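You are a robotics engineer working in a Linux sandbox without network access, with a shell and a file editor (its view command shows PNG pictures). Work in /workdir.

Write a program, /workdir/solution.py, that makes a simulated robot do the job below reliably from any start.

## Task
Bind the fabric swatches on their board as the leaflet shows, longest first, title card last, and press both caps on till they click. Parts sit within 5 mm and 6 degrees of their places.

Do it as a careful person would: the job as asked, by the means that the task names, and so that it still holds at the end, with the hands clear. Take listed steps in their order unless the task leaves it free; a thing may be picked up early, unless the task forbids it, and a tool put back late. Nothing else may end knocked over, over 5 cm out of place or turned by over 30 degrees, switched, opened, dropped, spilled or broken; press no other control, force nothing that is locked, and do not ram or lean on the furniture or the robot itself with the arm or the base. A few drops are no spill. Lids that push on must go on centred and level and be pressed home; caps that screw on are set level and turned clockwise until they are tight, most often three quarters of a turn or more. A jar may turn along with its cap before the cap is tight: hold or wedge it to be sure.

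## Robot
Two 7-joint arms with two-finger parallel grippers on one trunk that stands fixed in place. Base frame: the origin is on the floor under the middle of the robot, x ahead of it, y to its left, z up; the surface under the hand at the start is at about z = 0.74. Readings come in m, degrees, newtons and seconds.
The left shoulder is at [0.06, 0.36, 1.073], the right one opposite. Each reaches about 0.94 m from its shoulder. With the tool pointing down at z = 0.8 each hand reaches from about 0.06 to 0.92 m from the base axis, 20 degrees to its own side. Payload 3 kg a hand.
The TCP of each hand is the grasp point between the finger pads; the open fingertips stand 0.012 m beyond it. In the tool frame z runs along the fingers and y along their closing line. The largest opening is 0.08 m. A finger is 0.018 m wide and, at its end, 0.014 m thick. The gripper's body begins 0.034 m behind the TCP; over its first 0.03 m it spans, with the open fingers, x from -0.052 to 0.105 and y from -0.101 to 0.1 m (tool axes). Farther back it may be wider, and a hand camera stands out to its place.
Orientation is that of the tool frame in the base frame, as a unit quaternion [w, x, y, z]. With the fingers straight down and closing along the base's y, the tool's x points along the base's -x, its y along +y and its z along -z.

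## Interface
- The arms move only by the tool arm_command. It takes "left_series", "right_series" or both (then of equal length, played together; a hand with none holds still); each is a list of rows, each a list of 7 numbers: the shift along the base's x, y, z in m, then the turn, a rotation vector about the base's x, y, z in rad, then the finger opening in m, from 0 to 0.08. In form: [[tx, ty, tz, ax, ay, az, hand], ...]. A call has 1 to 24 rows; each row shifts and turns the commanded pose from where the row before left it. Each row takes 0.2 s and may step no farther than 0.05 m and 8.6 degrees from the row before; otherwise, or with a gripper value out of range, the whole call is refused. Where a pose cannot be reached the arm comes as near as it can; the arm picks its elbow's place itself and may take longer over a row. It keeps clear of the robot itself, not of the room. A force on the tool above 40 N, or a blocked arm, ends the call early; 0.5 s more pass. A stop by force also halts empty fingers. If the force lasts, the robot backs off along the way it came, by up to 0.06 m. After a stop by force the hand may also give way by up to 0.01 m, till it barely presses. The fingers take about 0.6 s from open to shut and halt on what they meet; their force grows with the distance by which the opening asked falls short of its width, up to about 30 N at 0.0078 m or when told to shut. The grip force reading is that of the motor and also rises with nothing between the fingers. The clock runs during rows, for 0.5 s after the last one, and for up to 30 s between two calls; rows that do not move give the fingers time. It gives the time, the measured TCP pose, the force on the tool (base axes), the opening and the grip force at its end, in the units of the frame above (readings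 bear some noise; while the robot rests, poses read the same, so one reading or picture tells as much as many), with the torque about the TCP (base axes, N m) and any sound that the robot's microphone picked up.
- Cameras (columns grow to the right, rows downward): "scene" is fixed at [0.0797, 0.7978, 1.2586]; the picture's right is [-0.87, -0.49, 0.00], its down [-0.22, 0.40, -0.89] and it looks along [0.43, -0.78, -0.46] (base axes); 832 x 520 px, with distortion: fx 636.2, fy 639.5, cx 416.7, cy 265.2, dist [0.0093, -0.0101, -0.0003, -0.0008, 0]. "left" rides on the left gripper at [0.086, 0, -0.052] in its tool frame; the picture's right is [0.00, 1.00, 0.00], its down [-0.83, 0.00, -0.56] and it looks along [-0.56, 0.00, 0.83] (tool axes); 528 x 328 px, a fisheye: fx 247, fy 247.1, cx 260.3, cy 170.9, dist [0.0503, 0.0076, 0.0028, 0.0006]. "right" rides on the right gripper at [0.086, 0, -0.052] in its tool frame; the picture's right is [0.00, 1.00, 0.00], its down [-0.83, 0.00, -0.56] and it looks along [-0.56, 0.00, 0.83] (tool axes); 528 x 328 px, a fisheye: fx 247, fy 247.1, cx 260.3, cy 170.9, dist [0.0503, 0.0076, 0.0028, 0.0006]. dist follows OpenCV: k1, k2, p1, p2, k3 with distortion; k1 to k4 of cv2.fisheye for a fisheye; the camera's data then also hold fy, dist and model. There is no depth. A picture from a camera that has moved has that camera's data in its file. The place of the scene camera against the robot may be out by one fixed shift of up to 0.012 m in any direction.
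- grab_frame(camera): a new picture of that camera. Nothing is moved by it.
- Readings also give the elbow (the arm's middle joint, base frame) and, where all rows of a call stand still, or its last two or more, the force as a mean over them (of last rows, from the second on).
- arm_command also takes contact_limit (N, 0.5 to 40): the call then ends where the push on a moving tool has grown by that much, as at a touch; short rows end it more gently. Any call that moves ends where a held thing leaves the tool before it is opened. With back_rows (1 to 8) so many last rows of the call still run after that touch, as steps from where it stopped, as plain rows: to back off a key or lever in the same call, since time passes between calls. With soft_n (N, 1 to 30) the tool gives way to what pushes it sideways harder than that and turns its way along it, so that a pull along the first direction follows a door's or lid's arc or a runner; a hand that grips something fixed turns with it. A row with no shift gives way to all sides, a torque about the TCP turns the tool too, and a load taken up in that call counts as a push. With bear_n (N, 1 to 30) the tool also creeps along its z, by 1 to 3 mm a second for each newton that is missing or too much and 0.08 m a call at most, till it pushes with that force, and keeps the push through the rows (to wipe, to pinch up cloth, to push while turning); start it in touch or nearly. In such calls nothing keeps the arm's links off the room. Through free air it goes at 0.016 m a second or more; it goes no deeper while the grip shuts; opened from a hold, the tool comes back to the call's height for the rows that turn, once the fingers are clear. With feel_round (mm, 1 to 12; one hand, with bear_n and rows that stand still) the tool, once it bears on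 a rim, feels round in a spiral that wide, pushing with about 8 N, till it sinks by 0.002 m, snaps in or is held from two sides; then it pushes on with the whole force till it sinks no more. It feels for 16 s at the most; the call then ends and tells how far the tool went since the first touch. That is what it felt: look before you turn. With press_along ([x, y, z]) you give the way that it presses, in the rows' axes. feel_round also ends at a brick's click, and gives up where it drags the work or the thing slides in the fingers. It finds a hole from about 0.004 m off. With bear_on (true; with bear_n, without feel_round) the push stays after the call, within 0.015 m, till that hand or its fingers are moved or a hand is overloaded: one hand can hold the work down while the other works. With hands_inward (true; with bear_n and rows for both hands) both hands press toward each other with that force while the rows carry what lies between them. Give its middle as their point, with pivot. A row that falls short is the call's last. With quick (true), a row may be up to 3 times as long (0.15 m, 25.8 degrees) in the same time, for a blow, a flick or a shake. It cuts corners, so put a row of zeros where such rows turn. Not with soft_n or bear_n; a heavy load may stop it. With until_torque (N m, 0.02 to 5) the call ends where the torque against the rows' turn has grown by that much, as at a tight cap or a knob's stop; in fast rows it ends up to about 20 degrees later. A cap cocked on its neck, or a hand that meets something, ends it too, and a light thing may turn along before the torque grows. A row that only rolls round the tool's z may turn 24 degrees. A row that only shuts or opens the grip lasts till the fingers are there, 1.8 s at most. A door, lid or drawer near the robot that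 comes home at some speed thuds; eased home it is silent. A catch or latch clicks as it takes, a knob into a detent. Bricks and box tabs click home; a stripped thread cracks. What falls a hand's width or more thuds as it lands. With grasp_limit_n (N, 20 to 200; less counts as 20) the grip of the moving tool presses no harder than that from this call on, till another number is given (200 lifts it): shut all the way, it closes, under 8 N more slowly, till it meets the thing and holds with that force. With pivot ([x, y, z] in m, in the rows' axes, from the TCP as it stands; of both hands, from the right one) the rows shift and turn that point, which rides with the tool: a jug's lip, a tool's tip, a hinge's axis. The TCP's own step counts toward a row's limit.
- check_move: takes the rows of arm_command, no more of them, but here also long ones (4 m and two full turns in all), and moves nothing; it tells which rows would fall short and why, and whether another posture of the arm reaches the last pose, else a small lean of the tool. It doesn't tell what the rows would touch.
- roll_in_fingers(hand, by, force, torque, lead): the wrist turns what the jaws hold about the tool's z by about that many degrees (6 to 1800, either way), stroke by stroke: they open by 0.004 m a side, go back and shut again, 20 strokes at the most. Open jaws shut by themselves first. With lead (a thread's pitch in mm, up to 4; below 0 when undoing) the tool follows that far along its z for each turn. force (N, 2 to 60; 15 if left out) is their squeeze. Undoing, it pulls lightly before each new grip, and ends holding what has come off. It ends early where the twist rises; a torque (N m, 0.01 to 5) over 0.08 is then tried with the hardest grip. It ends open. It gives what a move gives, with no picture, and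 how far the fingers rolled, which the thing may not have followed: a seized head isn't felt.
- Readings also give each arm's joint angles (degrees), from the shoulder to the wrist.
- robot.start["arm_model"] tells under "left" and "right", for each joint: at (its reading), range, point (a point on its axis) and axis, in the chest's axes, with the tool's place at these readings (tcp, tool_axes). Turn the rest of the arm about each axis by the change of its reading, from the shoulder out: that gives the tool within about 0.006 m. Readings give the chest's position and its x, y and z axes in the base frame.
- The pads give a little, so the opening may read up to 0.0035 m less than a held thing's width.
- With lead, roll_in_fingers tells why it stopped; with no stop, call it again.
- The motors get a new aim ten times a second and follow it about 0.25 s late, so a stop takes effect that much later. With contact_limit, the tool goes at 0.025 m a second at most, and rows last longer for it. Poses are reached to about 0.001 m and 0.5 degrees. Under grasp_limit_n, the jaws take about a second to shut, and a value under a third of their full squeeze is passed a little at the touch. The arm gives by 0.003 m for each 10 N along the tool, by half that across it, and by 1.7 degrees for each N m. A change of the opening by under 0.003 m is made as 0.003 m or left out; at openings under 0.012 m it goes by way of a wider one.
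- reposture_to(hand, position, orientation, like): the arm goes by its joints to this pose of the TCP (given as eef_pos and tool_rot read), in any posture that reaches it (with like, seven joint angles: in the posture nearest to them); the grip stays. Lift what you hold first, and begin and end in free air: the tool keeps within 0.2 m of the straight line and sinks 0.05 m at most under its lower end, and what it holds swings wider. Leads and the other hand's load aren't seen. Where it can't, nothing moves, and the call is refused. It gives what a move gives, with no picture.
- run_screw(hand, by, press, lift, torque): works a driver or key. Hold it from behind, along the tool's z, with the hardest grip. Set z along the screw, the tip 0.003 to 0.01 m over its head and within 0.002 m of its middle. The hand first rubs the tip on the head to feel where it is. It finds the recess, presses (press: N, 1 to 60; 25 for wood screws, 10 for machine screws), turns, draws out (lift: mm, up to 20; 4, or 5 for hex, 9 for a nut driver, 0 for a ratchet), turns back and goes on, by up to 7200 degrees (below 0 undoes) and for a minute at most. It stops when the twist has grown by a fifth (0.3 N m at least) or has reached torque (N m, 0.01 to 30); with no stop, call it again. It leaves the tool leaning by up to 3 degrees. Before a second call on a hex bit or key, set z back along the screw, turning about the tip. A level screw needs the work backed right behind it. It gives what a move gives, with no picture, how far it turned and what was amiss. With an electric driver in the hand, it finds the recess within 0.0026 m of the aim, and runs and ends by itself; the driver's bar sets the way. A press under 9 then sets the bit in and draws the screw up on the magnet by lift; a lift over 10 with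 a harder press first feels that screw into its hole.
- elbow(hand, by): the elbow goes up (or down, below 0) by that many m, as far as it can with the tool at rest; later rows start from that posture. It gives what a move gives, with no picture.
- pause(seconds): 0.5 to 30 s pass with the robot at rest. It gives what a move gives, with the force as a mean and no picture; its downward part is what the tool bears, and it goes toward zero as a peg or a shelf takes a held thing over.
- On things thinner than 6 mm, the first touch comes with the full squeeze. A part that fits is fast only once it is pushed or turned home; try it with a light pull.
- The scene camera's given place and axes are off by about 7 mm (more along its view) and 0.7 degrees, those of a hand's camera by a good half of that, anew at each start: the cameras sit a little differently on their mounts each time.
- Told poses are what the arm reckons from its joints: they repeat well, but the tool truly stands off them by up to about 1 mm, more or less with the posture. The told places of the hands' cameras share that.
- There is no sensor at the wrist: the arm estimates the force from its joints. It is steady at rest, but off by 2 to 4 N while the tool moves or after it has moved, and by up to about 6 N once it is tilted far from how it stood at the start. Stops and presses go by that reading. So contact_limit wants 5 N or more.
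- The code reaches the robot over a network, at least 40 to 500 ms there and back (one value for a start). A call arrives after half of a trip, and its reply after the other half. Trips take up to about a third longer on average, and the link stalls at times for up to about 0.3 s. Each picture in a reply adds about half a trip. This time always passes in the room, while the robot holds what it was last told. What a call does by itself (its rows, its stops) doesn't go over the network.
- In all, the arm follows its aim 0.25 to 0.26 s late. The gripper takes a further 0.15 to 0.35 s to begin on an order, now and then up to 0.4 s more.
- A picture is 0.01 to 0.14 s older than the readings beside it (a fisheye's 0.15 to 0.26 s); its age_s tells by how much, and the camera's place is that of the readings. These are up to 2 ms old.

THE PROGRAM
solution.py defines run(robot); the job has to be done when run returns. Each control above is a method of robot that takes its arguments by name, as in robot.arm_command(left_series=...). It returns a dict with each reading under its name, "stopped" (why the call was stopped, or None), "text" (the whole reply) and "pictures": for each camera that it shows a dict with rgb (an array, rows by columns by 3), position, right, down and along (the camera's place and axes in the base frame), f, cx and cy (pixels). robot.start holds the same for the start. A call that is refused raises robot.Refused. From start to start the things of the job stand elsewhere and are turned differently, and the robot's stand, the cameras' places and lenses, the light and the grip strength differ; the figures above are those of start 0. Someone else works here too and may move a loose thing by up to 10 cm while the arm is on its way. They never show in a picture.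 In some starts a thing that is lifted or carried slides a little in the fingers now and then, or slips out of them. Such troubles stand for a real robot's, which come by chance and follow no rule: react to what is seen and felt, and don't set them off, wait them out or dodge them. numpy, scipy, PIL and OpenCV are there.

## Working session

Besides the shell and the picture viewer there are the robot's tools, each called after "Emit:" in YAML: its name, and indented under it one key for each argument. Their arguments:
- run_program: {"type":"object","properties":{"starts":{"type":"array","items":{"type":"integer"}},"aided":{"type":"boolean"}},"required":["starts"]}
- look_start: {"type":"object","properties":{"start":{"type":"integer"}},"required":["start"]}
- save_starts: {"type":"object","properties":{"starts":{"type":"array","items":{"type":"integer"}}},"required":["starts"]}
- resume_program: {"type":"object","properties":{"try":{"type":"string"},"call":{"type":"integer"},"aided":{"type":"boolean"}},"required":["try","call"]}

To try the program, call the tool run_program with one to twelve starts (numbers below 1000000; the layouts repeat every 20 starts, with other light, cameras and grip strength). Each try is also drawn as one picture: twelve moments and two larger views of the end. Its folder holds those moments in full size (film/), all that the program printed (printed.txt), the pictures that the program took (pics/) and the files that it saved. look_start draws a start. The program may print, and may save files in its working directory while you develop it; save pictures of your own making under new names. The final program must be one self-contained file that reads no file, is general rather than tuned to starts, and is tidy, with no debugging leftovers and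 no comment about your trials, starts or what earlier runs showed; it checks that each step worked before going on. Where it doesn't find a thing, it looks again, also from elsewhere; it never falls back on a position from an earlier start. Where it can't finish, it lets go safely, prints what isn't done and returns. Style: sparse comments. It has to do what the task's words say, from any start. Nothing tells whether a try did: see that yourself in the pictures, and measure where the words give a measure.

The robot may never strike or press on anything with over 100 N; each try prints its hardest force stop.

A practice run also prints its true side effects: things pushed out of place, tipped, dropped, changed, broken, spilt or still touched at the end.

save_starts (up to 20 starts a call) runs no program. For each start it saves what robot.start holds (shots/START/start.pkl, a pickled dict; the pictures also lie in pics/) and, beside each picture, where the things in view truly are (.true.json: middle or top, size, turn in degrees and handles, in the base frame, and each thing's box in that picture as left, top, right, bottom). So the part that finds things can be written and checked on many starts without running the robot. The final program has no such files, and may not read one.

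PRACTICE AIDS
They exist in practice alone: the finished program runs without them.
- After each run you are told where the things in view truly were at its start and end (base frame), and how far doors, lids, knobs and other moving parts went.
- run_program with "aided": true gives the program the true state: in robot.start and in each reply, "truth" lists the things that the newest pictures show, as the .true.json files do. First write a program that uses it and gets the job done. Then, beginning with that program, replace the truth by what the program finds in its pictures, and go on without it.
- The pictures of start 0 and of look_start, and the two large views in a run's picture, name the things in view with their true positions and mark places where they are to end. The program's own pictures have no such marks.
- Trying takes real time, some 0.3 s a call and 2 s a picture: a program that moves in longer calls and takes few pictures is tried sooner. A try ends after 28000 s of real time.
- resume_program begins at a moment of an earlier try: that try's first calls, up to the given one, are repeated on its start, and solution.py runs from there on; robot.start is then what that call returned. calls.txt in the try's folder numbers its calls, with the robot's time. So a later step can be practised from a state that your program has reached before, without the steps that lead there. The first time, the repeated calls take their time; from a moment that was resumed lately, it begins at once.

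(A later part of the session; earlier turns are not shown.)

```bash
cd /workdir/dev; cat p6_scene.py; sed -n 1,260p p7_job.py
```

```text
# ---------------------------------------------------------------- the scene

class Scene:
    """Where the things were last seen, and how far the work has got."""

    def __init__(self):
        self.cards, self.tints, self.rests, self.caps = [], [], [], []
        self.board, self.bound, self.capped = None, 0, 0
        self.leaflet, self.felt = np.inf, NOTHING

    @property
    def card(self):
        """The card whose turn it is."""
        return self.cards[self.bound]

    def lay_out(self, cards, tints):
        """Notes the cards, the rests under them and, right behind the farthest thing, the foot of the leaflet."""
        self.cards, self.tints = cards, tints
        comb = np.vstack([patch(-0.055, 0.055, 0.014, -THICK), patch(-0.009, 0.009, 0.044, SPINE_TOP - ON_REST)])
        self.rests = [card.points(comb + [MARGIN - card.length / 2, 0, 0]) for card in cards]
        self.leaflet = 12 * MM + max(points[:, 0].max() for points in [self.surfaces(), self.card.corners()])

    def surfaces(self, skip=1):
        """Points on the flat things, leaving out so many of the loose cards that come next."""
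        board = self.board
        parts = self.rests + [card.skin() for card in self.cards[self.bound + skip:]]
        for i in range(self.bound):
            parts.append(board.points(patch(MARGIN - LENGTHS[i], MARGIN, WIDTH / 2, stack_top(i + 1))))
        return np.vstack(parts + [board.points(patch(BOARD_END - BOARD_L, BOARD_END, BOARD_W / 2, BOARD_TOP))])

    def obstacles(self, but=(), posts=(0, 1)):
        """Points on the tops of all things but the card whose turn it is and the given caps."""
        caps = [cap for cap in self.caps if cap not in but]
        caps += [Cap(at_height(tip, CAP_HOME), turn(0)) for tip in self.board.tips[:self.capped]]
        tips = [self.board.tips[post] + (POST_R + MM) * circle(8) for post in posts]
        return np.vstack([self.surfaces(), self.felt, *tips] + [cap.skin() for cap in caps])

    def ways_out(self, thing, dead_ends):
        """Straight slides of a thing, each with the cost of the whole way to a place with room for the fingers."""
        frame, fixed, reach = turn(thing.yaw), self.obstacles(but=self.caps), 30
        half, cells = np.ptp(thing.corners() @ frame, axis=0)[:2] / 2, np.arange(-reach, reach + 1)
        places = (thing.skin().mean(0) + 0.01 * lattice(cells, cells) @ frame.T).reshape(len(cells), -1, 3)

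        def covered(points, margin):
            scale = frame[:, :2] / (half + margin)
            return cKDTree(points @ scale).query_ball_point(places @ scale, 1, p=np.inf, return_length=True)

        outside = np.linalg.norm(places[..., :2] - np.clip(places[..., :2], *OPEN_TABLE), axis=2)
        under, tried = covered(fixed, -MM), cKDTree(np.array(dead_ends)[:, :2]).query(places[..., :2])[0]
        toll = 0.3 + (under > 0) + np.sqrt(under) / 6 + outside / 0.05
        roomy = (covered(self.obstacles(but=[thing]), [0.008, 0.026]) == 0) & (outside < 0.05) & (tried > 0.03)
        onward = np.where(roomy, np.linalg.norm(places - MID_TABLE, axis=2) / 0.1 + outside / 0.005, 1e3)
        for _ in cells:
            onward = np.minimum(onward, cv2.erode(onward, ring(0.5)) + toll)

        up = thing.axes[:, 2] if isinstance(thing, Card) else UP
        sill, ways = (thing.corners() @ up).min() + 2.5 * MM, []
        for way in np.round(circle(8)).astype(int):
            path = tuple(reach + np.outer(way[:2], range(14)))
            steps = 0.01 * np.outer(range(14), frame @ way)
            hits = [np.sum((thing.gaps(fixed - step) < 0) & ((fixed - step) @ up > sill)) for step in steps]
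            costs = np.cumsum(toll[path]) * np.linalg.norm(way) + 2 * onward[path] + 6 * (tried[path] < 0.015)
            costs += np.maximum.accumulate(hits) / 4
            ways += [(costs[n], steps[n]) for n in (2, 4, 6, 9, 13)]
        return ways

    def which(self, card):
        """Index of a card that was seen again; only one that has been in the hand can lie face down."""
        if card.title:
            return TITLE
        if card.face_down:
            return min(self.bound, TITLE - 1)
        return nearest_tint(card, self.tints[:TITLE])

    def note_board(self, view):
        """Updates the board if it shows; tells whether it stands where it was expected."""
        old, new = self.board, find_board(view, self.bound, self.capped, self.board)
        self.board = new or old
        return old.stands_like(new)

    def board_stayed(self, view):
        return rim_match(view, self.board, self.bound) > -0.2

    def note_cards(self, view):
        """Updates the loose cards that show in the picture; tells whether the next one is among them."""
        seen = {}
        for card in sorted(find_cards(view, self.tints[self.bound:]), key=lambda card: card.support - card.face_down):
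            seen[self.which(card)] = card
        if self.bound not in seen:
            card = fit_card([view], self.card, keep_tilt=self.card.tilt < 1)
            if card.support > 0.7 and self.looks_like_next(view, card):
                seen[self.bound] = card
        for index, card in seen.items():
            old = self.cards[index]
            shift = apart(view.hit(view.project(card.place), old.place[2]), old.place)
            moved = shift > 8 * MM or abs(wrap(card.yaw - old.yaw)) > 8
            if index == self.bound or (index > self.bound and moved):
                card.length = LENGTHS[index]
                self.cards[index] = self.come_to_rest(view, card, index == self.bound)
        return self.bound in seen

    def looks_like_next(self, view, card, least=0.2):
        back, card = shows_back(view, card), copy.copy(card)
        if back or card.face_down:
            return back and card.face_down
        return read_fabric(view, card) > least and nearest_tint(card, self.tints) == self.bound

    def come_to_rest(self, view, card, on_top):
        """A level card is moved along the line of sight to the height of what it seems to lie on."""
        under = self.surfaces() if on_top else NOTHING
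        levels = ON_REST, TABLE + THICK, np.max(under[card.gaps(under) < -3 * MM, 2], initial=TABLE) + THICK
        z = min(levels, key=lambda z: abs(z - card.place[2]))
        if card.tilt < 1 and abs(card.place[2] - z) < 5.5 * min(card.grain + 0.1 * MM, MM):
            return card.moved(view.hit(view.project(card.place), z))
        return card

    def note_card_home(self, view):
        """Counts the next card as bound if the picture shows it on both posts, and tells whether it does."""
        board = find_board(view, self.bound + 1, known=self.board)
        if not board:
            return False
        home = at_height(board.place, stack_top(self.bound + 1))
        card = fit_card([view], self.card.moved(home, turn(board.yaw)))
        if card.support < 0.6 or np.linalg.norm(card.place - home) > 3 * MM:
            return False
        view, card.face_down = view.without(*board.posts(home[2])), False
        if not (self.looks_like_next(view, card, 0.6) and starts_in_place(view, card, self.tints[self.bound])):
            return False
        self.board, self.bound = board, self.bound + 1
        return True

    def note_caps(self, view):
        """Adds the loose caps that show in the picture, and forgets those that should show and don't."""
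        tops, seen = cKDTree(self.surfaces(0)), []
        for pixel in brass_blobs(view):
            ray = np.array([view.hit(pixel, z) for z in np.arange(CAP_HOME, TABLE + CAP_H / 2 - MM, -2 * MM)])
            resting = np.r_[tops.query(ray - CAP_H / 2 * UP)[0][:-1] < 3 * MM, True]
            cap = best_cap([view], ray[np.argmax(resting)], 6)
            taken = [*self.board.tips[:self.capped], *(other.place for other in seen)]
            alone = all(apart(cap.place, place) > 1.4 * CAP_R for place in taken)
            if alone and cap.support > 0.45 and cap.place[0] < self.leaflet + 0.05:
                seen.append(cap)
        others = [cap for cap in self.caps if all(apart(cap.place, new.place) > 1.6 * CAP_R for new in seen)]
        self.caps = seen + [cap for cap in others if not in_plain_view(view, cap)]


def in_plain_view(view, cap):
    return view.sees(cap.place + 3 * CAP_R * circle(8)).all() and view.grain(cap.place) < MM


def nearest_tint(card, tints):
    return int(np.argmin([np.linalg.norm(card.tint - tint) for tint in tints]))


def cards_on_rests(view):
    return [card.moved(view.hit(view.project(card.place), ON_REST)) for card in find_cards(view)]


def group_sightings(views):
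    groups = []
    for view in views:
        for card in find_cards(view):
            pixels = view.project(card.points(HOLES))
            place = view.hit(pixels, ON_REST).mean(0)
            near = [group for first, group in groups if apart(first, place) < 0.025]
            if not near:
                groups.append((place, []))
            (near[0] if near else groups[-1][1]).append((view, pixels, 0.25 * card.grain))
    return [group for _, group in groups]


def rank_cards(sightings):
    """The cards in binding order with their tints, or None if some are missing."""
    groups = []
    for card in sorted(sightings, key=lambda card: card.grain):
        near = [group for group in groups
                if apart(group[0].place, card.place) < 0.02 and np.linalg.norm(group[0].tint - card.tint) < 0.25]
        if not near:
            groups.append([])
        (near[0] if near else groups[-1]).append(card)
    cost = np.ones((len(LENGTHS), len(groups)))
    for j, group in enumerate(groups):
        lengths = [card.length for card in group if card.length]
        if group[0].title:
            cost[TITLE, j] = 0.01 * group[0].grain
        elif lengths:
            cost[:TITLE, j] = abs(LENGTHS[:TITLE] - np.median(lengths))
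    rows, cols = linear_sum_assignment(cost ** 2)
    if len(rows) < len(LENGTHS) or cost[rows, cols].max() > 9 * MM:
        return None
    cards = [Card(groups[j][0].place, groups[j][0].axes, LENGTHS[i], i == TITLE) for i, j in zip(rows, cols)]
    tints = [np.median([card.tint for card in groups[j]], 0) for j in cols]
    if min(np.linalg.norm(a - b) for i, a in enumerate(tints[:TITLE]) for b in tints[:i]) < 0.05:
        return None
    return cards, tints


# ---------------------------------------------------------------- the job

TRIES = 32
# Clearance under the fingertips, and the least they must reach down a card's edge.
GAP, BITE = 1.1 * MM, 3.4 * MM
# The cost of having to lay a thing down and take it anew, and the swing (degrees) that makes a card tip over.
DETOUR, TIP_OVER = 12.0, 103
OVERVIEWS = (0.46, 0.1), (0.46, 0.34), (0.64, 0.32), (0.63, 0.08)
MORE_OVERVIEWS = (0.42, 0.03), (0.54, 0.18), (0.5, 0.44), (0.7, 0.42), (0.72, 0.2), (0.56, 0.0)
SIDE_VIEWS = (180, 0, -0.03, 0, 0), (90, 10, -0.03, -0.03, 0), (10, 20, -0.06, -0.01, 0.03), (10, 20, 0, 0, 0)
SEARCH_GRID = lattice([0.43, 0.61, 0.79], [-0.42, -0.25, -0.08, 0.09, 0.26, 0.43])


class Stuck(Exception):
    pass


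class Job:
    def __init__(self, robot):
        self.hands = [Hand(robot, "left"), Hand(robot, "right")]
        self.scene = Scene()
        self.setbacks, self.dead_ends, self.chance = 0, [], np.random.default_rng(0)

    def make_room(self, hand):
        for other in self.hands:
            if other is not hand:
                other.park()
        if hand.wound_up and not hand.held:
            hand.park(straighten=True)

    def descend(self, hand, tcp, axes):
        """Lowers the empty hand and tells whether it got there; what it meets instead counts as an obstacle."""
        there = hand.lower(tcp, axes)
        if hand.stopped and not there:
            self.scene.felt = np.vstack([self.scene.felt, hand.soles()])
        return there

    def cheapest(self, options, judge):
        """Cost and outcome of the best option; after setbacks the costs are blurred, so that other ways get a turn."""
        blur, best = 0.6 * np.clip(self.setbacks - 1, 0, 4), (np.inf, None)
        options = [(cost + blur * self.chance.random(), rest) for cost, *rest in options]
        for cost, option in sorted(options, key=lambda option: option[0]):
            if cost >= best[0]:
                break
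            extra, outcome = judge(*option)
            if cost + extra < best[0]:
                best = cost + extra, outcome
        return best

    # ------------------------------------------------------------ looking

    def overview(self, hand, x, y, z=0.93):
        hand.travel([x, y, z], posture(180, 0))
        return hand.look()

    def calibrate(self, hand, views, attempt):
        """Looks at one card from several sides to learn how the camera sits on the hand."""
        cards = [card for view in views for card in cards_on_rests(view)]
        if not cards:
            return False
        card = min(cards, key=lambda card: apart(card.place, [0.65, (0.25, 0.1, 0.4)[attempt] * hand.side]))
        for yaw, lean, x, y, z in SIDE_VIEWS:
            tcp = at_height(card.place, CARRY - 0.01) + [x, y * hand.side, z]
            hand.travel([min(tcp[0], 0.74), *tcp[1:]], posture(yaw * hand.side, lean))
            views.append(hand.look())
        for _ in range(2):
            hand.camera.sightings = group_sightings(views)
            miss = hand.camera.calibrate()
        sides = [np.ptp([hand.winding(view.axes) for view, _, _ in group]) for group in hand.camera.sightings]
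        return miss < 1.5 * MM and max(sides, default=0) > 80

    def survey(self):
        scene, views, sightings = self.scene, [], []
        for hand in self.hands:
            if views:
                self.make_room(hand)
            for attempt in range(3):
                own = [self.overview(hand, x, y * hand.side) for x, y in OVERVIEWS]
                for view in own:
                    hand.camera.learn_cast(view)
                if self.calibrate(hand, own, attempt):
                    break
            views += own
        more = [(hand, x, y * hand.side) for hand in self.hands[::-1] for x, y in MORE_OVERVIEWS]
        fresh = list(views)
        while True:
            for view in fresh:
                sightings += cards_on_rests(view)
                board = find_board(view, 0)
                if board and (not board.stands_like(scene.board) or board.grain < 1.3 * scene.board.grain):
                    scene.board = board
            ranked = rank_cards(sightings)
            if ranked and scene.board:
                break
            if not more:
                raise Stuck("the board was not found" if ranked else "not all of the cards were found")
            hand, x, y = more.pop(0)
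            self.make_room(hand)
            fresh = [self.overview(hand, x, y, 0.9)]
            views += fresh
        scene.lay_out(*ranked)
        for view in views:
            scene.note_caps(view)
        scene.leaflet = max([scene.leaflet] + [cap.place[0] + CAP_R + 12 * MM for cap in scene.caps])
        for hand in self.hands:
            hand.leaflet = scene.leaflet

    def look_at(self, point, height=CARRY - 5 * MM, slant=0.0, hand=None):
        """A picture from above the point, by the nearer hand or by the given one, which then keeps its posture."""
        if hand:
            postures = [hand.axes]
        else:
            hand = self.hands[int(point[1] < 0)]
            postures = [posture(heading(point - hand.shoulder) + 10 * hand.side, lean) for lean in (20, 12, 4, -4, -12)]
        self.make_room(hand)
        poses = [hand.drawn_in(*hand.lookout(point, axes, height, slant)) for axes in postures]
        hand.travel(*max(poses, key=lambda pose: min(hand.slack(pose), 0.04)))
        return hand.look()

    def views_around(self, near, hand=None):
        """Pictures from above a place, then from all round it and, with empty hands, from all over the table."""
        spots = [near + step for step in np.vstack([[0, 0, 0], 0.09 * circle(5)])]
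        if not hand:
            spots += sorted(SEARCH_GRID, key=lambda spot: apart(spot, near))
        for x, y, _ in spots:
            yield self.look_at(np.array([np.clip(x, 0.42, self.scene.leaflet - 0.04), y, ON_REST]), 0.89, hand=hand)

    def seek_board(self, hand):
        """Looks for the board with the loaded hand; failing that, puts the load down and searches the table."""
        scene, old = self.scene, self.scene.board
        for searcher in (hand, None):
            for view in self.views_around(old.place, searcher):
                scene.note_board(view.without(hand.load.corners()) if hand.held else view)
                if scene.board is not old:
                    return
            self.put_down(hand)
        raise Stuck("the board was not found again")

    # ------------------------------------------------------------ making room for a good hold

    def put_down(self, hand):
        """Lays what the hand holds on an open spot of the table; a face-down card is stood on end there to tip over."""
        if not hand.held:
            return
        held, around = hand.held, self.scene.obstacles()
        lean = np.clip(lean_of(held.axes.T), -26, 47)
        tipping = held.face_down and lean > 37
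        aim = self.scene.board.yaw + 180 * tipping

        def judge(spot, yaw):
            axes = posture(yaw, lean)
            lying = held.carried_by(spot, axes)
            if tipping:
                axes = posture(yaw, lean - TIP_OVER)
                spot = lying.skin().mean(0) - (held.length / 2 - 0.015) * turn(yaw)[:, 0]
            depth = TABLE - held.carried_by(spot, axes).corners()[:, 2].min()
            tcp = spot + (max(depth, landing((spot, axes), (0, 0), NOTHING)) + 1.5 * MM) * UP
            cost = strain(hand.slack((tcp, axes), (at_height(tcp, tcp[2] + 0.08), axes)))
            if cost == np.inf or lying.corners()[:, 0].min() < OPEN_TABLE[0, 0] - 0.05:
                return np.inf, None
            cost += abs(wrap(lying.yaw - aim)) / 60 * isinstance(held, Card)
            cost += 6 * ramp(-lying.gaps(around).min(), -0.04, 0)
            return cost + 6 * (landing((tcp, axes), (0, held.width + 0.025), around) > 0), (tcp, axes)

        spots = lattice(*(np.arange(low, high, 0.02) for low, high in OPEN_TABLE.T), [TABLE])
        spots = spots[cKDTree(around[:, :2]).query(spots[:, :2])[0] > 0.045]
        winding = hand.winding(hand.axes)
        options = [((apart(spot, hand.tcp) + apart(spot, MID_TABLE)) / 0.3 + abs(yaw - winding) / 400, spot, yaw)
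                   for spot in spots for yaw in hand.side * np.arange(-30, 270, 20)]
        _, pose = self.cheapest(options, judge)
        if pose and hand.travel(pose[0] + 0.08 * UP, pose[1]):
            hand.lower(*pose)
        elif hand.held:
            hand.lower(at_height(hand.tcp, TABLE + 0.018), hand.axes)
        tipping = tipping and hand.held
        hand.set_grip(held.width + 0.012)
        if tipping:
            hand.move(hand.tcp - 0.04 * hand.axes[:, 2] + 0.04 * UP, step=0.01, contact_limit=9)
        hand.rise()

    def plan_shove(self, thing):
        """The hand, its pose and its step, and whether the thing is drawn by its top rather than pushed by its edge."""
        scene, skin = self.scene, thing.skin()
        around, fixed = scene.obstacles(but=[thing]), scene.obstacles(but=scene.caps)
        self.dead_ends.append(skin.mean(0))
        low_side = 0.4 * skin.mean(0) + 0.6 * skin[skin[:, 2] < skin[:, 2].min() + 2 * MM].mean(0)
        propped = thing.corners()[:, 2].min() > TABLE + 3 * MM

        def judge(hand, axes, step, drawn):
            way = step / np.linalg.norm(step)
            rim = skin[skin @ way < (skin @ way).min() + 3 * MM]
            tcp = low_side if drawn else rim.mean(0) - (0.017 + 0.005 * abs(way @ axes[:, 1])) * way
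            ends = [(at_height(end, z), axes) for end in (tcp, tcp + step) for z in (ON_REST, CARRY)]
            cost = strain(hand.slack(*ends))
            if cost == np.inf:
                return cost, None
            lift = GAP + max(landing((tcp + share * step, axes), (0, 0.008), fixed if share else around)
                             for share in np.linspace(0, 1, 7))
            if drawn:
                top = landing((tcp, axes), (0, 0), skin)
                works, lift = top > lift, top
            else:
                bite = np.percentile(rim[:, 2], 60) - (tcp[2] + lift - finger_depth(axes))
                works, step = bite > 2.5 * MM, step + 0.008 * way
            return (cost if works else np.inf), (hand, tcp + lift * UP, axes, step, drawn)

        options = []
        for cost, step in scene.ways_out(thing, self.dead_ends):
            yaw, askew = heading(step), abs(np.sin(np.radians(2 * (heading(step) - thing.yaw))))
            options += [(cost + extra + abs(lean) / 15 - hand.side * thing.place[1],
                         hand, posture(yaw + flip, lean), step, drawn)
                        for hand in self.hands for flip in range(0, 360, 90) for lean in (0, 18, -18, 36)
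                        for drawn, extra in ((False, 3 * askew + flip % 180 / 90), (True, 2 + 8 * propped))]
        return self.cheapest(options, judge)[1]

    def shove(self, thing):
        """Slides a thing that the fingers can't get round toward the open; returns where it should be then."""
        plan = self.plan_shove(thing)
        if not plan:
            return thing.place
        hand, tcp, axes, step, drawn = plan
        self.make_room(hand)
        hand.grip = 0.0
        above = at_height(tcp, max(CARRY, tcp[2] + 0.02))
        if hand.travel(above, axes) and hand.move(tcp + 0.015 * UP, contact_limit=9):
            if drawn:
                hand.move(tcp - 0.008 * UP, step=2 * MM, contact_limit=6)
                hand.move(hand.tcp + step, step=5 * MM, bear_n=6)
            elif self.descend(hand, tcp, axes):
                hand.move(hand.tcp + step, step=7 * MM, contact_limit=9)
        near = thing.place + (hand.tcp - tcp) * [1, 1, 0]
        if apart(near, thing.place) > 0.01:
            self.scene.felt = NOTHING
        hand.rise()
        hand.set_grip(0.07)
        return near

    # ------------------------------------------------------------ cards

    def seek_card(self, near):
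        scene = self.scene
        for view in self.views_around(near):
            if scene.note_card_home(view):
                return
            scene.note_board(view)
            if scene.note_cards(view):
                scene.note_cards(self.look_at(scene.card.points([-0.01, 0, 0])))
                return
        raise Stuck(f"card {scene.bound + 1} was not found again")

    def board_poses(self, held):
        """Where the hand looks at the posts, hovers over them and lets go of the held card."""
        scene, lens = self.scene, (LENS - held.place) @ held.axes
        back = max(0.032, MARGIN + 0.008 + (MARGIN - lens[0]) * 0.04 / lens[2])
        spots = ([-back, 0, POST_TOP + THICK + 0.02], [0, 0, POST_TOP + THICK + 3 * MM],
                 [0, 0, stack_top(scene.bound + 1) + MM])
        return [held.tool_pose(scene.board.points(spot), turn(scene.board.yaw)) for spot in spots]

    def threading(self, hand, held, around):
        """The cost of threading the card with that hold, and the height at which the hand has to let go."""
```

```bash
cd /workdir/dev; sed -n 260,640p p7_job.py
```

```text
        """The cost of threading the card with that hold, and the height at which the hand has to let go."""
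        look, hover, low = self.board_poses(held)
        angles = sight_angles(look, np.vstack([self.scene.board.tips, held.carried_by(*look).points(HOLES)]))
        cost = strain(hand.slack(look, hover, low))
        if cost == np.inf or held.face_down or angles.min() < 3 or angles.max() > 56:
            return np.inf, None
        z = low[0][2] + max(0, landing(low, (WIDTH - 6 * MM, 0.069), around) + MM)
        if z >= hover[0][2] - 7.5 * MM:
            return np.inf, None
        return cost + max(0, z - low[0][2] - 8 * MM) / (5 * MM), z

    def plan_card(self):
        """The hand, the hold and the opening for the next card; a hold that doesn't suit the board comes last."""
        card, around = self.scene.card, self.scene.obstacles()

        def judge(hand, hold, back, opening, margin):
            low_edge = WIDTH / 2 * abs(hold[2, 1])
            above = min(2 * MM, 7 * MM - low_edge)
            tcp, axes = card.points([-back, 0, above]), card.axes @ hold
            cost = strain(hand.slack((tcp, axes), (at_height(tcp, CARRY), axes)))
            if cost == np.inf:
                return cost, None
            lift = max(0, landing((tcp, axes), (WIDTH - 2 * MM, opening + 2 * margin), around) + GAP)
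            if finger_depth(hold) - low_edge - above - lift * card.axes[2, 2] < BITE:
                return np.inf, None
            held = card.held_by(tcp + lift * UP, axes)
            cost += lift / (1.5 * MM) * (1 + abs(back + MARGIN - card.length / 2) / 0.05)
            return cost + min(self.threading(hand, held, around)[0], DETOUR), (hand, held, opening)

        def awkwardness(flip, lean, back):
            if not card.face_down:
                return abs(lean - 20) / 30 + abs(back - 35 * MM) / 0.03 + 1.5 * (back < 0.02) + flip / 90
            ahead = card.length - MARGIN - back if flip else MARGIN + back
            return (47 - lean) / 5 + abs(ahead - 0.075) / 0.015

        slope = elevation(card.axes[:, 1])
        rolls = [0] + [roll * np.sign(slope) for roll in (5, 10, 15, 20) if roll < abs(slope) + 2]
        leans = (47, 41) if card.face_down else (20, 27, 34, 41, 12, 4, -4, -12)
        backs = np.array([35, 29, 42, 49, 58, 68, 82, 100, 120, 140, 15, 0]) * MM
        openings = [(0, 0.072, 5 * MM), (0.5, 0.067, 4 * MM), (1.3, 0.063, 3 * MM), (3.5, 0.062, MM)]
        options = [(awkwardness(flip, lean, back) + tight + abs(roll) / 2 + 0.5 - hand.side * card.place[1],
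                    hand, spin(np.radians([-roll, 0, 0])) @ posture(flip, lean), back, *opening)
                   for hand in self.hands for flip in (0, 180) for lean in leans for roll in rolls
                   for back in backs[backs < card.length - 0.021] for tight, *opening in openings]
        return self.cheapest(options, judge)[1]

    def pick_card(self, hand, held, opening):
        """Takes the next card by its edges, unless it lies otherwise than was planned for."""
        scene, planned = self.scene, self.scene.card
        self.make_room(hand)
        hand.grip = opening
        tcp, axes = held.tool_pose(planned.place, planned.axes)
        if not hand.travel(at_height(tcp, max(CARRY - 0.01, tcp[2] + 0.04)), axes):
            return False
        for close in (False, True):
            view = hand.look()
            scene.note_caps(view)
            if not scene.note_cards(view) and view.sees(scene.card.points(HOLES)).all():
                break
            if not scene.card.lies_like(planned):
                return False
            tcp, axes = held.tool_pose(scene.card.place, scene.card.axes)
            tcp[2] += max(0, landing((tcp, axes), (opening, opening), NOTHING) + GAP)
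            if not close and not hand.move(tcp + 0.028 * UP, axes, contact_limit=9):
                break
            if close and self.descend(hand, tcp, axes) and hand.grasp(scene.card, 20):
                scene.felt = NOTHING
                hand.rise()
                return True
        hand.rise()
        self.seek_card(planned.place)
        return False

    def regard_card(self, hand):
        """A new picture, by which the hold on the card is updated; also tells whether the card sat still."""
        view = hand.look()
        if not hand.held:
            return view, False
        last = hand.load
        best = fit_card([view], last, keep_tilt=False)
        if best.support < 0.75:
            for pitch in (0, -8, 8, -18, 18, -30, 30):
                for slide in lattice([0, -4 * MM, 4 * MM, -9 * MM, 9 * MM], [0], [0, -4 * MM]):
                    swing = spin(last.axes[:, 1] * np.radians(pitch))
                    guess = last.moved(hand.tcp + swing @ (last.points(slide) - hand.tcp), swing @ last.axes)
                    best = max(best, fit_card([view], guess, keep_tilt=False), key=lambda card: card.support)
                if best.support > 0.85:
                    break
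        best = best if best.support > 0.55 else last
        hand.held = best.held_by(*hand.pose)
        return view.without(best.corners(1.5 * MM)), np.linalg.norm(best.place - last.place) < 0.9 * MM

    def thread_card(self, hand):
        """Lowers the held card over the posts and lets go; it stays in the hand if that can't be done."""
        scene = self.scene
        self.regard_card(hand)
        for _ in range(6):
            if not hand.held or self.threading(hand, hand.held, scene.obstacles())[0] == np.inf:
                return
            hand.travel(*self.board_poses(hand.held)[0])
            view, _ = self.regard_card(hand)
            if not self.board_is_there(hand, view):
                continue
            for _ in range(3):
                tcp, axes = self.board_poses(hand.held)[1]
                there = hand.move(tcp + 3 * MM * UP, axes) and hand.held and hand.settle(tcp, axes)
                view, steady = self.regard_card(hand)
                if steady or not there or not hand.held:
                    break
            z = self.threading(hand, hand.held, scene.obstacles())[1] if there and steady else None
            if not z or not scene.board_stayed(view):
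                continue
            touched = not hand.move(at_height(hand.tcp, z), step=5 * MM, contact_limit=7)
            view, _ = self.regard_card(hand)
            if hand.held and hand.load.place[2] < POST_TOP + 1.5 * MM and scene.board_stayed(view):
                if touched:
                    hand.move(hand.tcp + MM * UP)
                hand.set_grip(0.068)
            hand.rise(tcp[2] + 0.01)

    def board_is_there(self, hand, view):
        """Whether the loaded hand's picture shows the board where it was expected; it is sought if it doesn't show."""
        old = self.scene.board
        if not hand.held or self.scene.note_board(view):
            return bool(hand.held)
        if self.scene.board is old:
            self.seek_board(hand)
        return False

    def bind_card(self):
        scene, index, misses = self.scene, self.scene.bound, 0
        self.dead_ends, scene.felt = [], NOTHING
        for self.setbacks in range(TRIES):
            plan = self.plan_card() if misses < 4 else None
            misses += 1
            if not plan:
                misses = 0
                self.seek_card(self.shove(scene.card) if self.setbacks else scene.card.place)
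            elif self.pick_card(*plan):
                hand, misses = plan[0], 0
                self.thread_card(hand)
                self.put_down(hand)
                hand.grip, near = 0.068, hand.released.place
                views = (self.look_at(scene.board.place, CARRY - 0.01, slant, hand) for slant in (15, -10))
                if apart(near, scene.board.place) > 0.05 or not any(scene.note_card_home(view) for view in views):
                    self.seek_card(near)
            if scene.bound > index:
                return
        raise Stuck(f"card {index + 1} could not be put on the posts")

    # ------------------------------------------------------------ caps

    def seek_caps(self, near):
        scene, views = self.scene, self.views_around(near)
        while len(scene.caps) < 2 - scene.capped and (view := next(views, None)):
            scene.note_caps(view)
        if not scene.caps:
            raise Stuck("a cap was not found")

    def examine_cap(self, cap):
        """Looks at a cap from three places to see where and how it lies; None if it isn't there."""
        scene, hand = self.scene, self.hands[int(cap.place[1] < 0)]
        views = [self.look_at(cap.place)]
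        for aside in (1, -1):
            views.append(self.look_at(cap.place + hand.axes @ [0.02, 0.055 * aside, 0] * [1, 1, 0], hand=hand))
        scene.note_caps(views[0])
        cap = min(scene.caps, key=lambda other: apart(other.place, cap.place), default=None)
        if cap is None or not all(view.sees(cap.place) for view in views):
            return None
        scene.caps.remove(cap)
        cap = best_cap(views, fit_cap(views, cap).place)
        if cap.support < 0.5:
            return None
        scene.caps.append(cap)
        return cap

    def capping(self, hand, lean):
        """The cost and the tool axes of the best way to put a cap on the next post at that lean."""
        scene = self.scene
        around, tip = scene.obstacles(posts=[1 - scene.capped]), scene.board.tips[scene.capped]

        def judge(axes):
            tcp = at_height(tip, CAP_HOME - CAP_H / 2 + finger_depth(axes) + 1.6 * MM)
            cost = strain(hand.slack((tcp, axes), self.post_lookouts(hand, axes)[0]))
            if cost == np.inf:
                return cost, None
            for opening, penalty in ((0.025, 20), (0.034, 2)):
                cost += penalty * (landing((tcp, axes), (0.014, opening), around) > 0)
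            return cost, axes

        bearing = heading(tip - hand.shoulder)
        options = [(abs(roll - 30) / 300, posture(bearing + roll * hand.side, lean)) for roll in range(-30, 300, 10)]
        cost, axes = self.cheapest(options, judge)
        return (cost, axes) if cost < 20 else (np.inf, None)

    def post_lookouts(self, hand, axes):
        """Poses from which a hand that holds a cap sees both posts from one side, the better one first."""
        tcp, _ = hand.lookout(self.scene.board.place, axes, CARRY - 5 * MM, 22 - lean_of(axes))
        poses = [(tcp + aside * axes[:, 1] * [1, 1, 0], axes) for aside in (0.04, -0.04)]
        return sorted(poses, key=lambda pose: -min(hand.slack(pose), 0.04))

    def plan_cap(self, cap):
        """The hand, its pose and its opening for the cap; an overturned one is taken so that a lean rights it."""
        around, dome = self.scene.obstacles(but=[cap]), cap.axes[:, 2]

        def judge(hand, axes, opening):
            tcp = cap.place + (finger_depth(axes) - CAP_H / 2 + 1.6 * MM) * UP
            cost = strain(hand.slack((tcp, axes), (at_height(tcp, CARRY), axes)))
            if cost == np.inf:
                return cost, None
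            lift = max(0, landing((tcp, axes), (0.015, opening + 4 * MM), around) + GAP)
            if lift >= 4.5 * MM:
                return np.inf, None
            return cost + lift / MM, (hand, tcp + lift * UP - cap.place, axes, opening)

        ways = []
        for hand in self.hands:
            if dome[2] > 0.9:
                for lean in (5, 14, 23, 32, -5, -14):
                    cost = abs(lean - 5) / 25 + min(self.capping(hand, lean)[0], DETOUR)
                    ways += [(cost, hand, yaw, lean) for yaw in range(0, 360, 10)]
            elif dome[2] < -0.9:
                ways += [(0, hand, yaw, 40) for yaw in range(0, 360, 10)]
            else:
                for lean in (-26, -18, -10, 5, 18, 31, 39, 47):
                    costs = (lean + 26) / 10, DETOUR, (47 - lean) / 10, DETOUR
                    ways += [(cost, hand, heading(dome) + 90 * i, lean) for i, cost in enumerate(costs)]
        options = []
        for cost, hand, yaw, lean in ways:
            roll = hand.side * (hand.winding(posture(yaw, 0)) - heading(cap.place - hand.shoulder))
            cost += 0.5 - hand.side * cap.place[1] + abs(roll - 30) / 300
            options += [(cost, hand, posture(yaw, lean), 0.034), (cost + 1, hand, posture(yaw, lean), 0.024)]
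        return self.cheapest(options, judge)[1]

    def pick_cap(self, cap, hand, offset, axes, opening):
        """Takes the cap, unless it has been moved."""
        self.make_room(hand)
        hand.grip = opening
        if not hand.travel(*hand.drawn_in(*hand.lookout(cap.place, axes, CARRY, 8))):
            return False
        views = [hand.look()]
        seen = fit_cap(views, cap)
        if seen.support < 0.45:
            return False
        tcp = seen.place + offset
        if not (hand.move(at_height(tcp, hand.tcp[2]), axes) and hand.move(tcp + 0.025 * UP, contact_limit=9)):
            return False
        views.append(hand.look())
        seen = fit_cap(views, seen)
        if seen.support < 0.45:
            return False
        base = TABLE + CAP_H / 2 if seen.place[2] < TABLE + CAP_H / 2 + 2.5 * MM else seen.place[2]
        if self.descend(hand, at_height(seen.place, base) + offset, axes) and hand.grasp(seen, 25):
            self.scene.caps.remove(cap)
            self.scene.felt = NOTHING
            view = hand.look()
            gripped = fit_cap([view], seen)
            if hand.held and gripped.support > 0.45:
                # The fingers have centred the cap sideways; its height is set so that this picture agrees lengthwise.
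                ray, ahead = gripped.place - view.place, turn(hand.winding(axes))[:, 0]
                shift = np.clip((seen.place - gripped.place) @ ahead, -1.5 * MM, 1.5 * MM)
                hand.held = gripped.moved(gripped.place + ray * shift / min(ray @ ahead, -0.05)).held_by(*hand.pose)
        hand.rise()
        return hand.grip == 0

    def regard_cap(self, hand):
        """A new picture, by which the hold on the cap is updated; also tells whether the cap sat still."""
        view = hand.look()
        if not hand.held:
            return view, False
        last = hand.load
        fits = [fit_cap([view], last.moved(last.place - sunk * MM * UP)) for sunk in (0, 3, 6, 9)]
        score, best = max(((cap.support + brass_fill(view, cap), cap) for cap in fits), key=lambda fit: fit[0])
        place = view.hit(view.project(best.place), last.place[2])
        sight = (last.place - view.place) / np.linalg.norm(last.place - view.place)
        if score < 0.68 or np.linalg.norm(np.cross(place - last.place, sight)) < 1.1 * MM:
            return view, True
        away = (last.place - view.place) * [1, 1, 0]
        outward = (place - last.place) @ away / (away @ away)
        if outward * np.linalg.norm(away) < -1.3 * MM:
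            place = place - outward * away + outward * (view.place[2] - last.place[2]) * UP
        hand.held = last.moved(place).held_by(*hand.pose)
        return view, False

    def set_cap(self, hand):
        """Sets the held cap on the next post, presses it till it clicks and lets go; tells whether it is on."""
        scene, lean, misses = self.scene, lean_of(hand.axes), 0
        guesses = np.vstack([[0, 0, 0], 2 * MM * circle(6)[[0, 3, 1, 4, 2, 5]]])
        for attempt in range(10):
            axes = self.capping(hand, lean)[1]
            if not hand.held or axes is None or misses == len(guesses):
                break
            hand.travel(*hand.drawn_in(*self.post_lookouts(hand, axes)[(attempt - misses) // 2 % 2]))
            view, _ = self.regard_cap(hand)
            if not self.board_is_there(hand, view):
                continue
            aim = scene.board.tips[scene.capped] + turn(hand.winding(axes)) @ guesses[misses]
            aim[2] += CAP_H / 2 + 3 * MM
            for _ in range(3):
                tcp = aim - axes @ hand.held.place
                there = hand.move(tcp + 3 * MM * UP, axes) and hand.held and hand.settle(tcp, axes)
                view, steady = self.regard_cap(hand)
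                if steady or not there or not hand.held:
                    break
            if not (there and steady and scene.board_stayed(view)):
                continue
            hand.heard = ""
            hand.move(hand.tcp + (CAP_HOME + 4 * MM - aim[2]) * UP, step=1.2 * MM, contact_limit=7)
            if hand.held and hand.load.place[2] < CAP_HOME + 6.5 * MM:
                return self.press_cap(hand)
            misses += 1
        return False

    def press_cap(self, hand):
        """Presses harder and harder, and lets go once the cap has clicked; tells whether it has."""
        for force in (14, 22, 30):
            hand.move(hand.tcp - 0.014 * UP, step=3 * MM, contact_limit=force)
            if "snap" in hand.heard or "click" in hand.heard:
                hand.set_grip(0.025)
                hand.rise()
                return True
            if not hand.stopped or not hand.held:
                break
        return False

    def fit_cap_on(self):
        scene = self.scene
        near, misses = scene.board.place, 0
        self.dead_ends, scene.felt = [], NOTHING
        for self.setbacks in range(TRIES):
            if self.setbacks:
                scene.note_board(self.look_at(scene.board.place, 0.86))
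            self.seek_caps(near)
            choice = sorted(scene.caps, key=lambda cap: apart(cap.place, scene.board.place))
            cap = self.examine_cap(choice[self.setbacks // 8 % len(choice)])
            if not cap:
                continue
            plan = self.plan_cap(cap) if misses < 3 else None
            misses += 1
            if not plan:
                near, misses = self.shove(cap), 0
                scene.caps.remove(cap)
            elif self.pick_cap(cap, *plan):
                hand, misses = plan[0], 0
                if cap.tilt < 20 and self.set_cap(hand):
                    scene.capped += 1
                    return
                self.put_down(hand)
                near = hand.released.place
        raise Stuck("a cap could not be put on its post")

    def inspect_caps(self):
        board = self.scene.board
        if not any(shows_cap(self.look_at(board.place, 0.86, slant), board.tips).all() for slant in (0, 15, -10)):
            raise Stuck("the caps clicked, but they don't both show on the posts")

    def finish(self):
        """Lays down what is still held and takes both hands out of the way."""
        for hand in sorted(self.hands, key=lambda hand: hand.held is None):
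            try:
                self.put_down(hand)
                hand.park()
            except hand.robot.Refused as reason:
                print(f"The {hand.name} hand could not be parked: {reason}")


def run(robot):
    job = Job(robot)
    scene = job.scene
    try:
        job.survey()
        while scene.bound < len(LENGTHS):
            job.bind_card()
        while scene.capped < 2:
            job.fit_cap_on()
        job.inspect_caps()
    except Exception as trouble:
        print(f"Not done: {trouble}; {scene.bound} of {len(LENGTHS)} cards and {scene.capped} of 2 caps are on.")
    else:
        print("Done: all cards are bound and both caps are on.")
    job.finish()
```

```bash
cd /workdir/dev; cat dbg.py inject.py gap.py rep.py util.py ed.py
```

```text
import pickle
def log(*a):
    print(*[np.round(x,4) if isinstance(x,(np.ndarray,float)) else x for x in a],file=open('log.txt','a'))
_play=Hand.play
def play(self,rows,**o):
    r=_play(self,rows,**o); L=self.reply; h=self.name
    snd=[l for l in L['text'].split('\n') if l.startswith('heard')]
    st=(L['stopped'] or '').split('): ')[-1][:45]
    log('  play',h[0],len(rows),o or '','->',L[h+'_eef_pos'],'hd %.0f ln %.0f'%(self.winding(self.axes),lean_of(self.axes)),'F',L[h+'_wrist_force'],'op',L[h+'_opening'],'t',L['t'],st and 'STOP '+st,snd or '',[l[:160] for l in L['text'].split('\n') if 'out of reach' in l] or '')
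    return r
Hand.play=play
COUNT=[0]; TRUTH=[None]
def look(self,name=''):
    r=self.robot.grab_frame(camera=self.name); self._listen(r)
    d={k:v for k,v in self.reply.items() if k!='pictures'}
    d['pic']=r['pictures'][self.name]; d['cam']=self.name; d['truth']=TRUTH[0]=r.get('truth'); d['error']=self.camera.error.copy(); d['gain']=self.camera.gain.copy()
    f='v%03d%s.pkl'%(COUNT[0],name); COUNT[0]+=1
    pickle.dump(d,open(f,'wb')); log('  look',f)
    v=View(d['pic'],self.camera,self.tcp,self.axes,self.opening); v.truth=d['truth']; v.name=f
    return v
Hand.look=look
def trace(cls,name,show=None):
    f=getattr(cls,name)
    def g(self,*a,**k):
        r=f(self,*a,**k)
        log(name.upper(),show(self,r,*a,**k) if show else r)
        return r
    setattr(cls,name,g)
def r1(x): return np.round(np.asarray(x,float),1).tolist()
def showheld(h):
    if not h: return None
    return 'pos %s lean %.1f roll %.1f yaw %.1f'%(r1(-h.place@h.axes*1000),lean_of(h.axes.T),np.degrees(h.axes[1,2]),np.degrees(h.axes[1,0]))
def showcard(c):
    s='DOWN '*int(c.face_down)+'at %s yaw %.0f pitch %.0f roll %.0f sup %.2f'%(r1(c.place*1000),c.yaw,elevation(c.axes[:,0]),elevation(c.axes[:,1]),c.support)
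    for t in TRUTH[0] or []:
        if t['name'] in('fabric swatch','title card') and abs(t['size'][1]-c.length)<0.003:
            s+=' | err %s true tilt %d'%(r1((c.points([MARGIN-c.length/2,0,-THICK/2])-t['centre'])*1000),t['tilt'])
    return s
def showcap(c):
    if not c: return None
    s='at %s dome %.0f/%.0f sup %.2f'%(r1(c.place*1000),heading(c.axes[:,2]),c.tilt,c.support)
    T=[t for t in TRUTH[0] or [] if 'cap' in t['name']]
    if T:
        t=min(T,key=lambda t:apart(t['centre'],c.place)); s+=' | err %s true tilt %d yaw %d'%(r1((c.place-t['centre'])*1000),t['tilt'],t['yaw'])
    return s
trace(Job,'calibrate',lambda s,r,h,v,a:(h.name,bool(r),np.round(np.degrees(h.camera.error[:3]),2).tolist(),r1(h.camera.error[3:]*1000)))
trace(Job,'plan_card',lambda s,r:'%d %s %s'%(s.scene.bound,r and '%s %s op %s'%(r[0].name,showheld(r[1]),r[2]),showcard(s.scene.card)))
trace(Job,'regard_card',lambda s,r,h:showheld(h.held))
trace(Job,'pick_card'); trace(Job,'thread_card',lambda s,r,h:'HELD' if h.held else ''); trace(Scene,'note_card_home')
trace(Job,'seek_card',lambda s,r,n:s.scene.bound<8 and showcard(s.scene.card)); trace(Job,'seek_board'); trace(Job,'shove')
_pd=Job.put_down
def put_down(self,hand):
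    if hand.held: log('PUT_DOWN')
    return _pd(self,hand)
Job.put_down=put_down
_park=Hand.park
def park(self,straighten=False):
    if straighten: log('STRAIGHTEN',self.name)
    return _park(self,straighten)
Hand.park=park
_fb=find_board
def find_board(v,c,k=False,known=None):
    b=_fb(v,c,k,known); log('  board',b and (r1(b.place*1000),r1(b.yaw),r1(apart(*b.tips)*1000),r1(rim_match(v,b,c)))); return b
trace(Job,'examine_cap',lambda s,r,c:showcap(r))
trace(Job,'plan_cap',lambda s,r,c:r and '%s hd %.0f lean %.0f op %s off %s'%(r[0].name,r[0].winding(r[2]),lean_of(r[2]),r[3],r1(r[1]*1000)))
trace(Job,'pick_cap')
trace(Job,'regard_cap',lambda s,r,h:h.held and r1(h.axes@h.held.place@turn(h.winding(h.axes))*1000))
trace(Job,'set_cap'); trace(Job,'press_cap')
_run=run
def run(robot):
    import traceback
    try: _run(robot)
    except Exception:
        log(traceback.format_exc()); raise


CHANCE=0.7
_rng=[None]; _doom={'at':None,'n':{}}
_grasp=Hand.grasp
def grasp(self,thing,force):
    r=_grasp(self,thing,force)
    if _rng[0] is None: _rng[0]=np.random.default_rng(int(abs(np.asarray(self.robot.start['pictures']['left']['rgb'],float).sum())))
    key=getattr(thing,'length','cap'); n=_doom['n'].get(key,0); _doom['at']=None
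    if r and _rng[0].random()<(0.75 if key=='cap' else CHANCE) and n<(3 if key=='cap' else 1):
        _doom['n'][key]=n+1; _doom['at']=_rng[0].random(); _doom['calls']=0
    return r
Hand.grasp=grasp
_play2=Hand.play
def play2(self,rows,**o):
    if self.held and _doom['at'] is not None and not o:
        _doom['calls']+=1; u=_doom['at']
        if (_doom['calls']==1 and u<0.12) or (_doom['calls']==2 and u<0.92) or _doom['calls']==3:
            k=int(len(rows)*(_rng[0].random()*0.6 if _doom['calls']==1 else _rng[0].random())); _doom['at']=None
            w=self.held.width+0.012
            if k>20: _play2(self,rows[:k-3]); rows=rows[k-3:]; k=3
            rows=[list(r) for r in rows[:k+3]]+self.still(2)
            for r in rows[k:]: r[6]=w
            log('INJECTED DROP'); h=self.held; self.held=None
            _play2(self,rows); self.stopped='left the tool'; self.held=h; self._lose()
            return False
    return _play2(self,rows,**o)
Hand.play=play2
FLIP=0.2
_bind=Job.bind_card
def bind_card(self):
    scene=self.scene; card=scene.card
    if _rng[0] is not None and _rng[0].random()<FLIP*(2 if card.title else 1):
        log('INJECTED FLIP')
        card.face_down=True; self.setbacks=0
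        plan=self.plan_card()
        if plan:
            hand,held,opening=plan
            self.make_room(hand); hand.grip=opening
            tcp,axes=held.tool_pose(card.place,card.axes)
            hand.travel(at_height(tcp,0.83),axes); hand.move(tcp+0.028*UP); hand.lower(tcp,axes); _grasp(hand,card,20); hand.rise()
            _doom['at']=None; _doom['n'][card.length]=1
            self.put_down(hand); self.seek_card(hand.released.place)
        else: card.face_down=False
    return _bind(self)
Job.bind_card=bind_card

_G={'done':set(),'teeth':None,'rng':None}
_lo=Scene.lay_out
def lay_out(self,cards,tints):
    _lo(self,cards,tints)
    _G['teeth']=[(c.points([MARGIN-c.length/2,0,0]),c.yaw) for c in cards]
Scene.lay_out=lay_out
_tc=Job.thread_card
def thread_card(self,hand):
    k=self.scene.bound; T=_G['teeth']
    if _G['rng'] is None: _G['rng']=np.random.default_rng(int(np.asarray(hand.robot.start['pictures']['left']['rgb'],float).sum()))
    rng=_G['rng']
    gaps=[(i,j) for i in range(k+1) for j in range(i) if apart(T[i][0],T[j][0])<0.1 and apart(T[i][0],T[k][0])<0.2]
    if k>=4 and k not in _G['done'] and gaps and hand.held:
        _G['done'].add(k); self.regard_card(hand)
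        i,j=gaps[rng.integers(len(gaps))]; f=turn(T[i][1]); off=rng.uniform(-0.035,0.035)
        mid=(T[i][0]+T[j][0])/2+f[:,0]*off
        tcp,axes=hand.held.tool_pose(at_height(mid,0.766)+f[:,0]*(hand.held.length/2-MARGIN),f)
        hand.travel(at_height(tcp,CARRY),axes); hand.move(tcp,axes,contact_limit=9)
        log('INJECTED GAP',k,round(off*1000)); hand.set_grip(0.068); hand.rise()
        return
    return _tc(self,hand)
Job.thread_card=thread_card
def _showshove(s,r,t):
    return r and '%s %s at %s hd %.0f lean %.0f step %s'%(r[0].name,'DRAW' if r[4] else 'PUSH',r1((r[1]-t.place)@turn(t.yaw)*1000),wrap(r[0].winding(r[2])-t.yaw),lean_of(r[2]),r1(r[3]@turn(t.yaw)*1000))+' z %.4f'%r[1][2]
trace(Job,'plan_shove',_showshove)
def fit_cap_on(self): raise Stuck('scenario over')
Job.fit_cap_on=fit_cap_on
import sys,glob,os,re
from collections import Counter
K={'PICK_CARD False':'pickF','HELD':'held','HOME False':'homeF','SEEK_CARD':'seekC','SEEK_BOARD':'seekB','PICK_CAP False':'capF','SET_CAP False':'setF','EXAMINE_CAP None':'exF','out of reach':'oor','STRAIGHTEN':'str','left the':'slip','INJECTED':'inj','PUT_DOWN':'put','SHOVE':'shove','Traceback':'TRACE','passed its limit':'40N'}
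for r in sorted(glob.glob(f'/workdir/runs/{sys.argv[1]}_start*'),key=lambda r:int(r.split('start')[1])):
    L=open(r+'/log.txt').read().split('\n') if os.path.exists(r+'/log.txt') else []
    P=open(r+'/printed.txt').read().strip().split('\n') if os.path.exists(r+'/printed.txt') else ['']
    c=Counter(); caps=False
    for l in L:
        for k,v in K.items():
            if k in l: c[v]+=1
        caps|=l.startswith('EXAMINE_CAP')
        if "'contact_limit': 7}" in l and 'STOP' in l: c['capmiss' if caps else 'touch7']+=1
        if "'contact_limit': 9}" in l and 'STOP' in l: c['touch9']+=1
        if re.search(r"'contact_limit': (22|30)}",l): c['hard']+=1
    print(os.path.basename(r),' / '.join(P)[:110],' '.join(f'{k}={v}' for k,v in c.items()))
    import pickle,numpy as np
    last={}; first={}
    fs=sorted(glob.glob(r+'/v*.pkl'))
    for f in fs[:16]+fs[16:][-25:]:
        T=pickle.load(open(f,'rb'))['truth'] or []
        T=[t for t in T if 'size' in t]
        for t in T:
            k=(t['name'],round(t['size'][1],3),t['centre'][1]>0 if 'rest' in t['name'] else 0)
            if 'cap' in t['name']: continue
            first.setdefault(k,t); last[k]=t
        caps=[t for t in T if 'cap' in t['name']]
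    B=[t for k,t in last.items() if 'board' in k[0]]
    if not B: continue
    B=B[0]; a=np.radians(B['yaw']+90); ax=np.array([np.cos(a),np.sin(a)]); ay=np.array([-ax[1],ax[0]])
    bad=[]
    for k,t in last.items():
        if k[0] in('fabric swatch','title card'):
            i=round((0.168-k[1])/0.015); d=np.array(t['centre'][:2])-B['centre'][:2]
            e=(d@ax-(0.0675+0.013-k[1]/2),d@ay,t['centre'][2]-(0.7545+0.005*i)); dy=(t['yaw']-B['yaw']+90)%180-90
            if max(map(abs,e))>0.003 or abs(dy)>3 or t['tilt']>3: bad.append((i,np.round(np.array(e)*1000).tolist(),dy,t['tilt']))
        elif 'board' not in k[0]:
            d=np.linalg.norm(np.subtract(t['centre'],first[k]['centre']))
            if d>0.005: bad.append((k[0],round(d,3),t['yaw']-first[k]['yaw']))
    print('     END',bad or 'cards ok','caps',[(t['centre'][2],t['tilt']) for t in caps],'board moved %.0f'%(1000*np.linalg.norm(np.subtract(B['centre'],[t for k,t in first.items() if 'board' in k[0]][0]['centre']))))
import sys,glob,pickle,os,json,time
import numpy as np
sys.path.insert(0,'/workdir/dev')
from mont import mont
src=''.join(open(f).read() for f in sorted(glob.glob(os.environ.get('SRC','/workdir/dev')+'/p[0-9]_*.py')))
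open('/tmp/sol.py','w').write(src)
sys.path.insert(0,'/tmp')
from sol import *
def loadview(f,cam):
    d=pickle.load(open(f,'rb')); h=d['cam']; q=d[h+'_tool_rot']
    v=View(d['pic'],cam,np.array(d[h+'_eef_pos']),Rotation.from_quat([q[1],q[2],q[3],q[0]]).as_matrix(),d[h+'_opening'])
    v.truth=d.get('truth'); v.name=f
    return v
def truth(s):
    seen={}
    for c in ['scene','left','right']:
        for t in json.load(open(f'/workdir/shots/{s%20}/pics/000_{c}.true.json'))['things']:
            seen[(t['name'],tuple(t['centre']))]=t
    return list(seen.values())
def tcards(T):
    o=[]
    for t in T:
        if t['name'] in('fabric swatch','title card'):
            L=t['size'][1];y=t['yaw']+90
            o.append((L,np.array(t['centre'])+turn(y)[:,0]*(L/2-0.013),y))
    return o
SURV=[r for r in sorted(glob.glob('/workdir/runs/00[67]_start*')) if not r.endswith('start4')]
def lv(f):
    d=pickle.load(open(f,'rb')); c=Camera(); c.error=d['error']
    c.gain=d['gain'] if 'gain' in d else (np.exp(np.median(d['casts'],0)).astype(np.float32) if d['casts'] else np.ones(3,np.float32))
    v=loadview(f,c); v.data=d; return v
def zoom(v,centre,pts=(),half=40,k=6,gamma=0.7):
    c=np.round(v.project(np.array(centre))).astype(int)
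    im=np.pad(v.rgb,((half,half),(half,half),(0,0)))[c[1]:c[1]+2*half,c[0]:c[0]+2*half]
    im=cv2.resize((255*(im/255)**gamma).astype(np.uint8),None,fx=k,fy=k,interpolation=cv2.INTER_CUBIC)
    for P,col in zip(pts,[(255,0,0),(0,255,0),(0,0,255)]):
        for q in (v.project(np.array(P))-c+half+0.5)*k-0.5: cv2.circle(im,tuple(np.round(q).astype(int)),1,col,-1)
    return im
def sub(f,a,b):
    f='/workdir/dev/'+f; s=open(f).read(); assert s.count(a)==1,(f,a,s.count(a)); open(f,'w').write(s.replace(a,b))
def cut(f,a,b,new):
    f='/workdir/dev/'+f; s=open(f).read(); i=s.index(a); j=s.index(b,i) if b else len(s); open(f,'w').write(s[:i]+new+s[j:])
```

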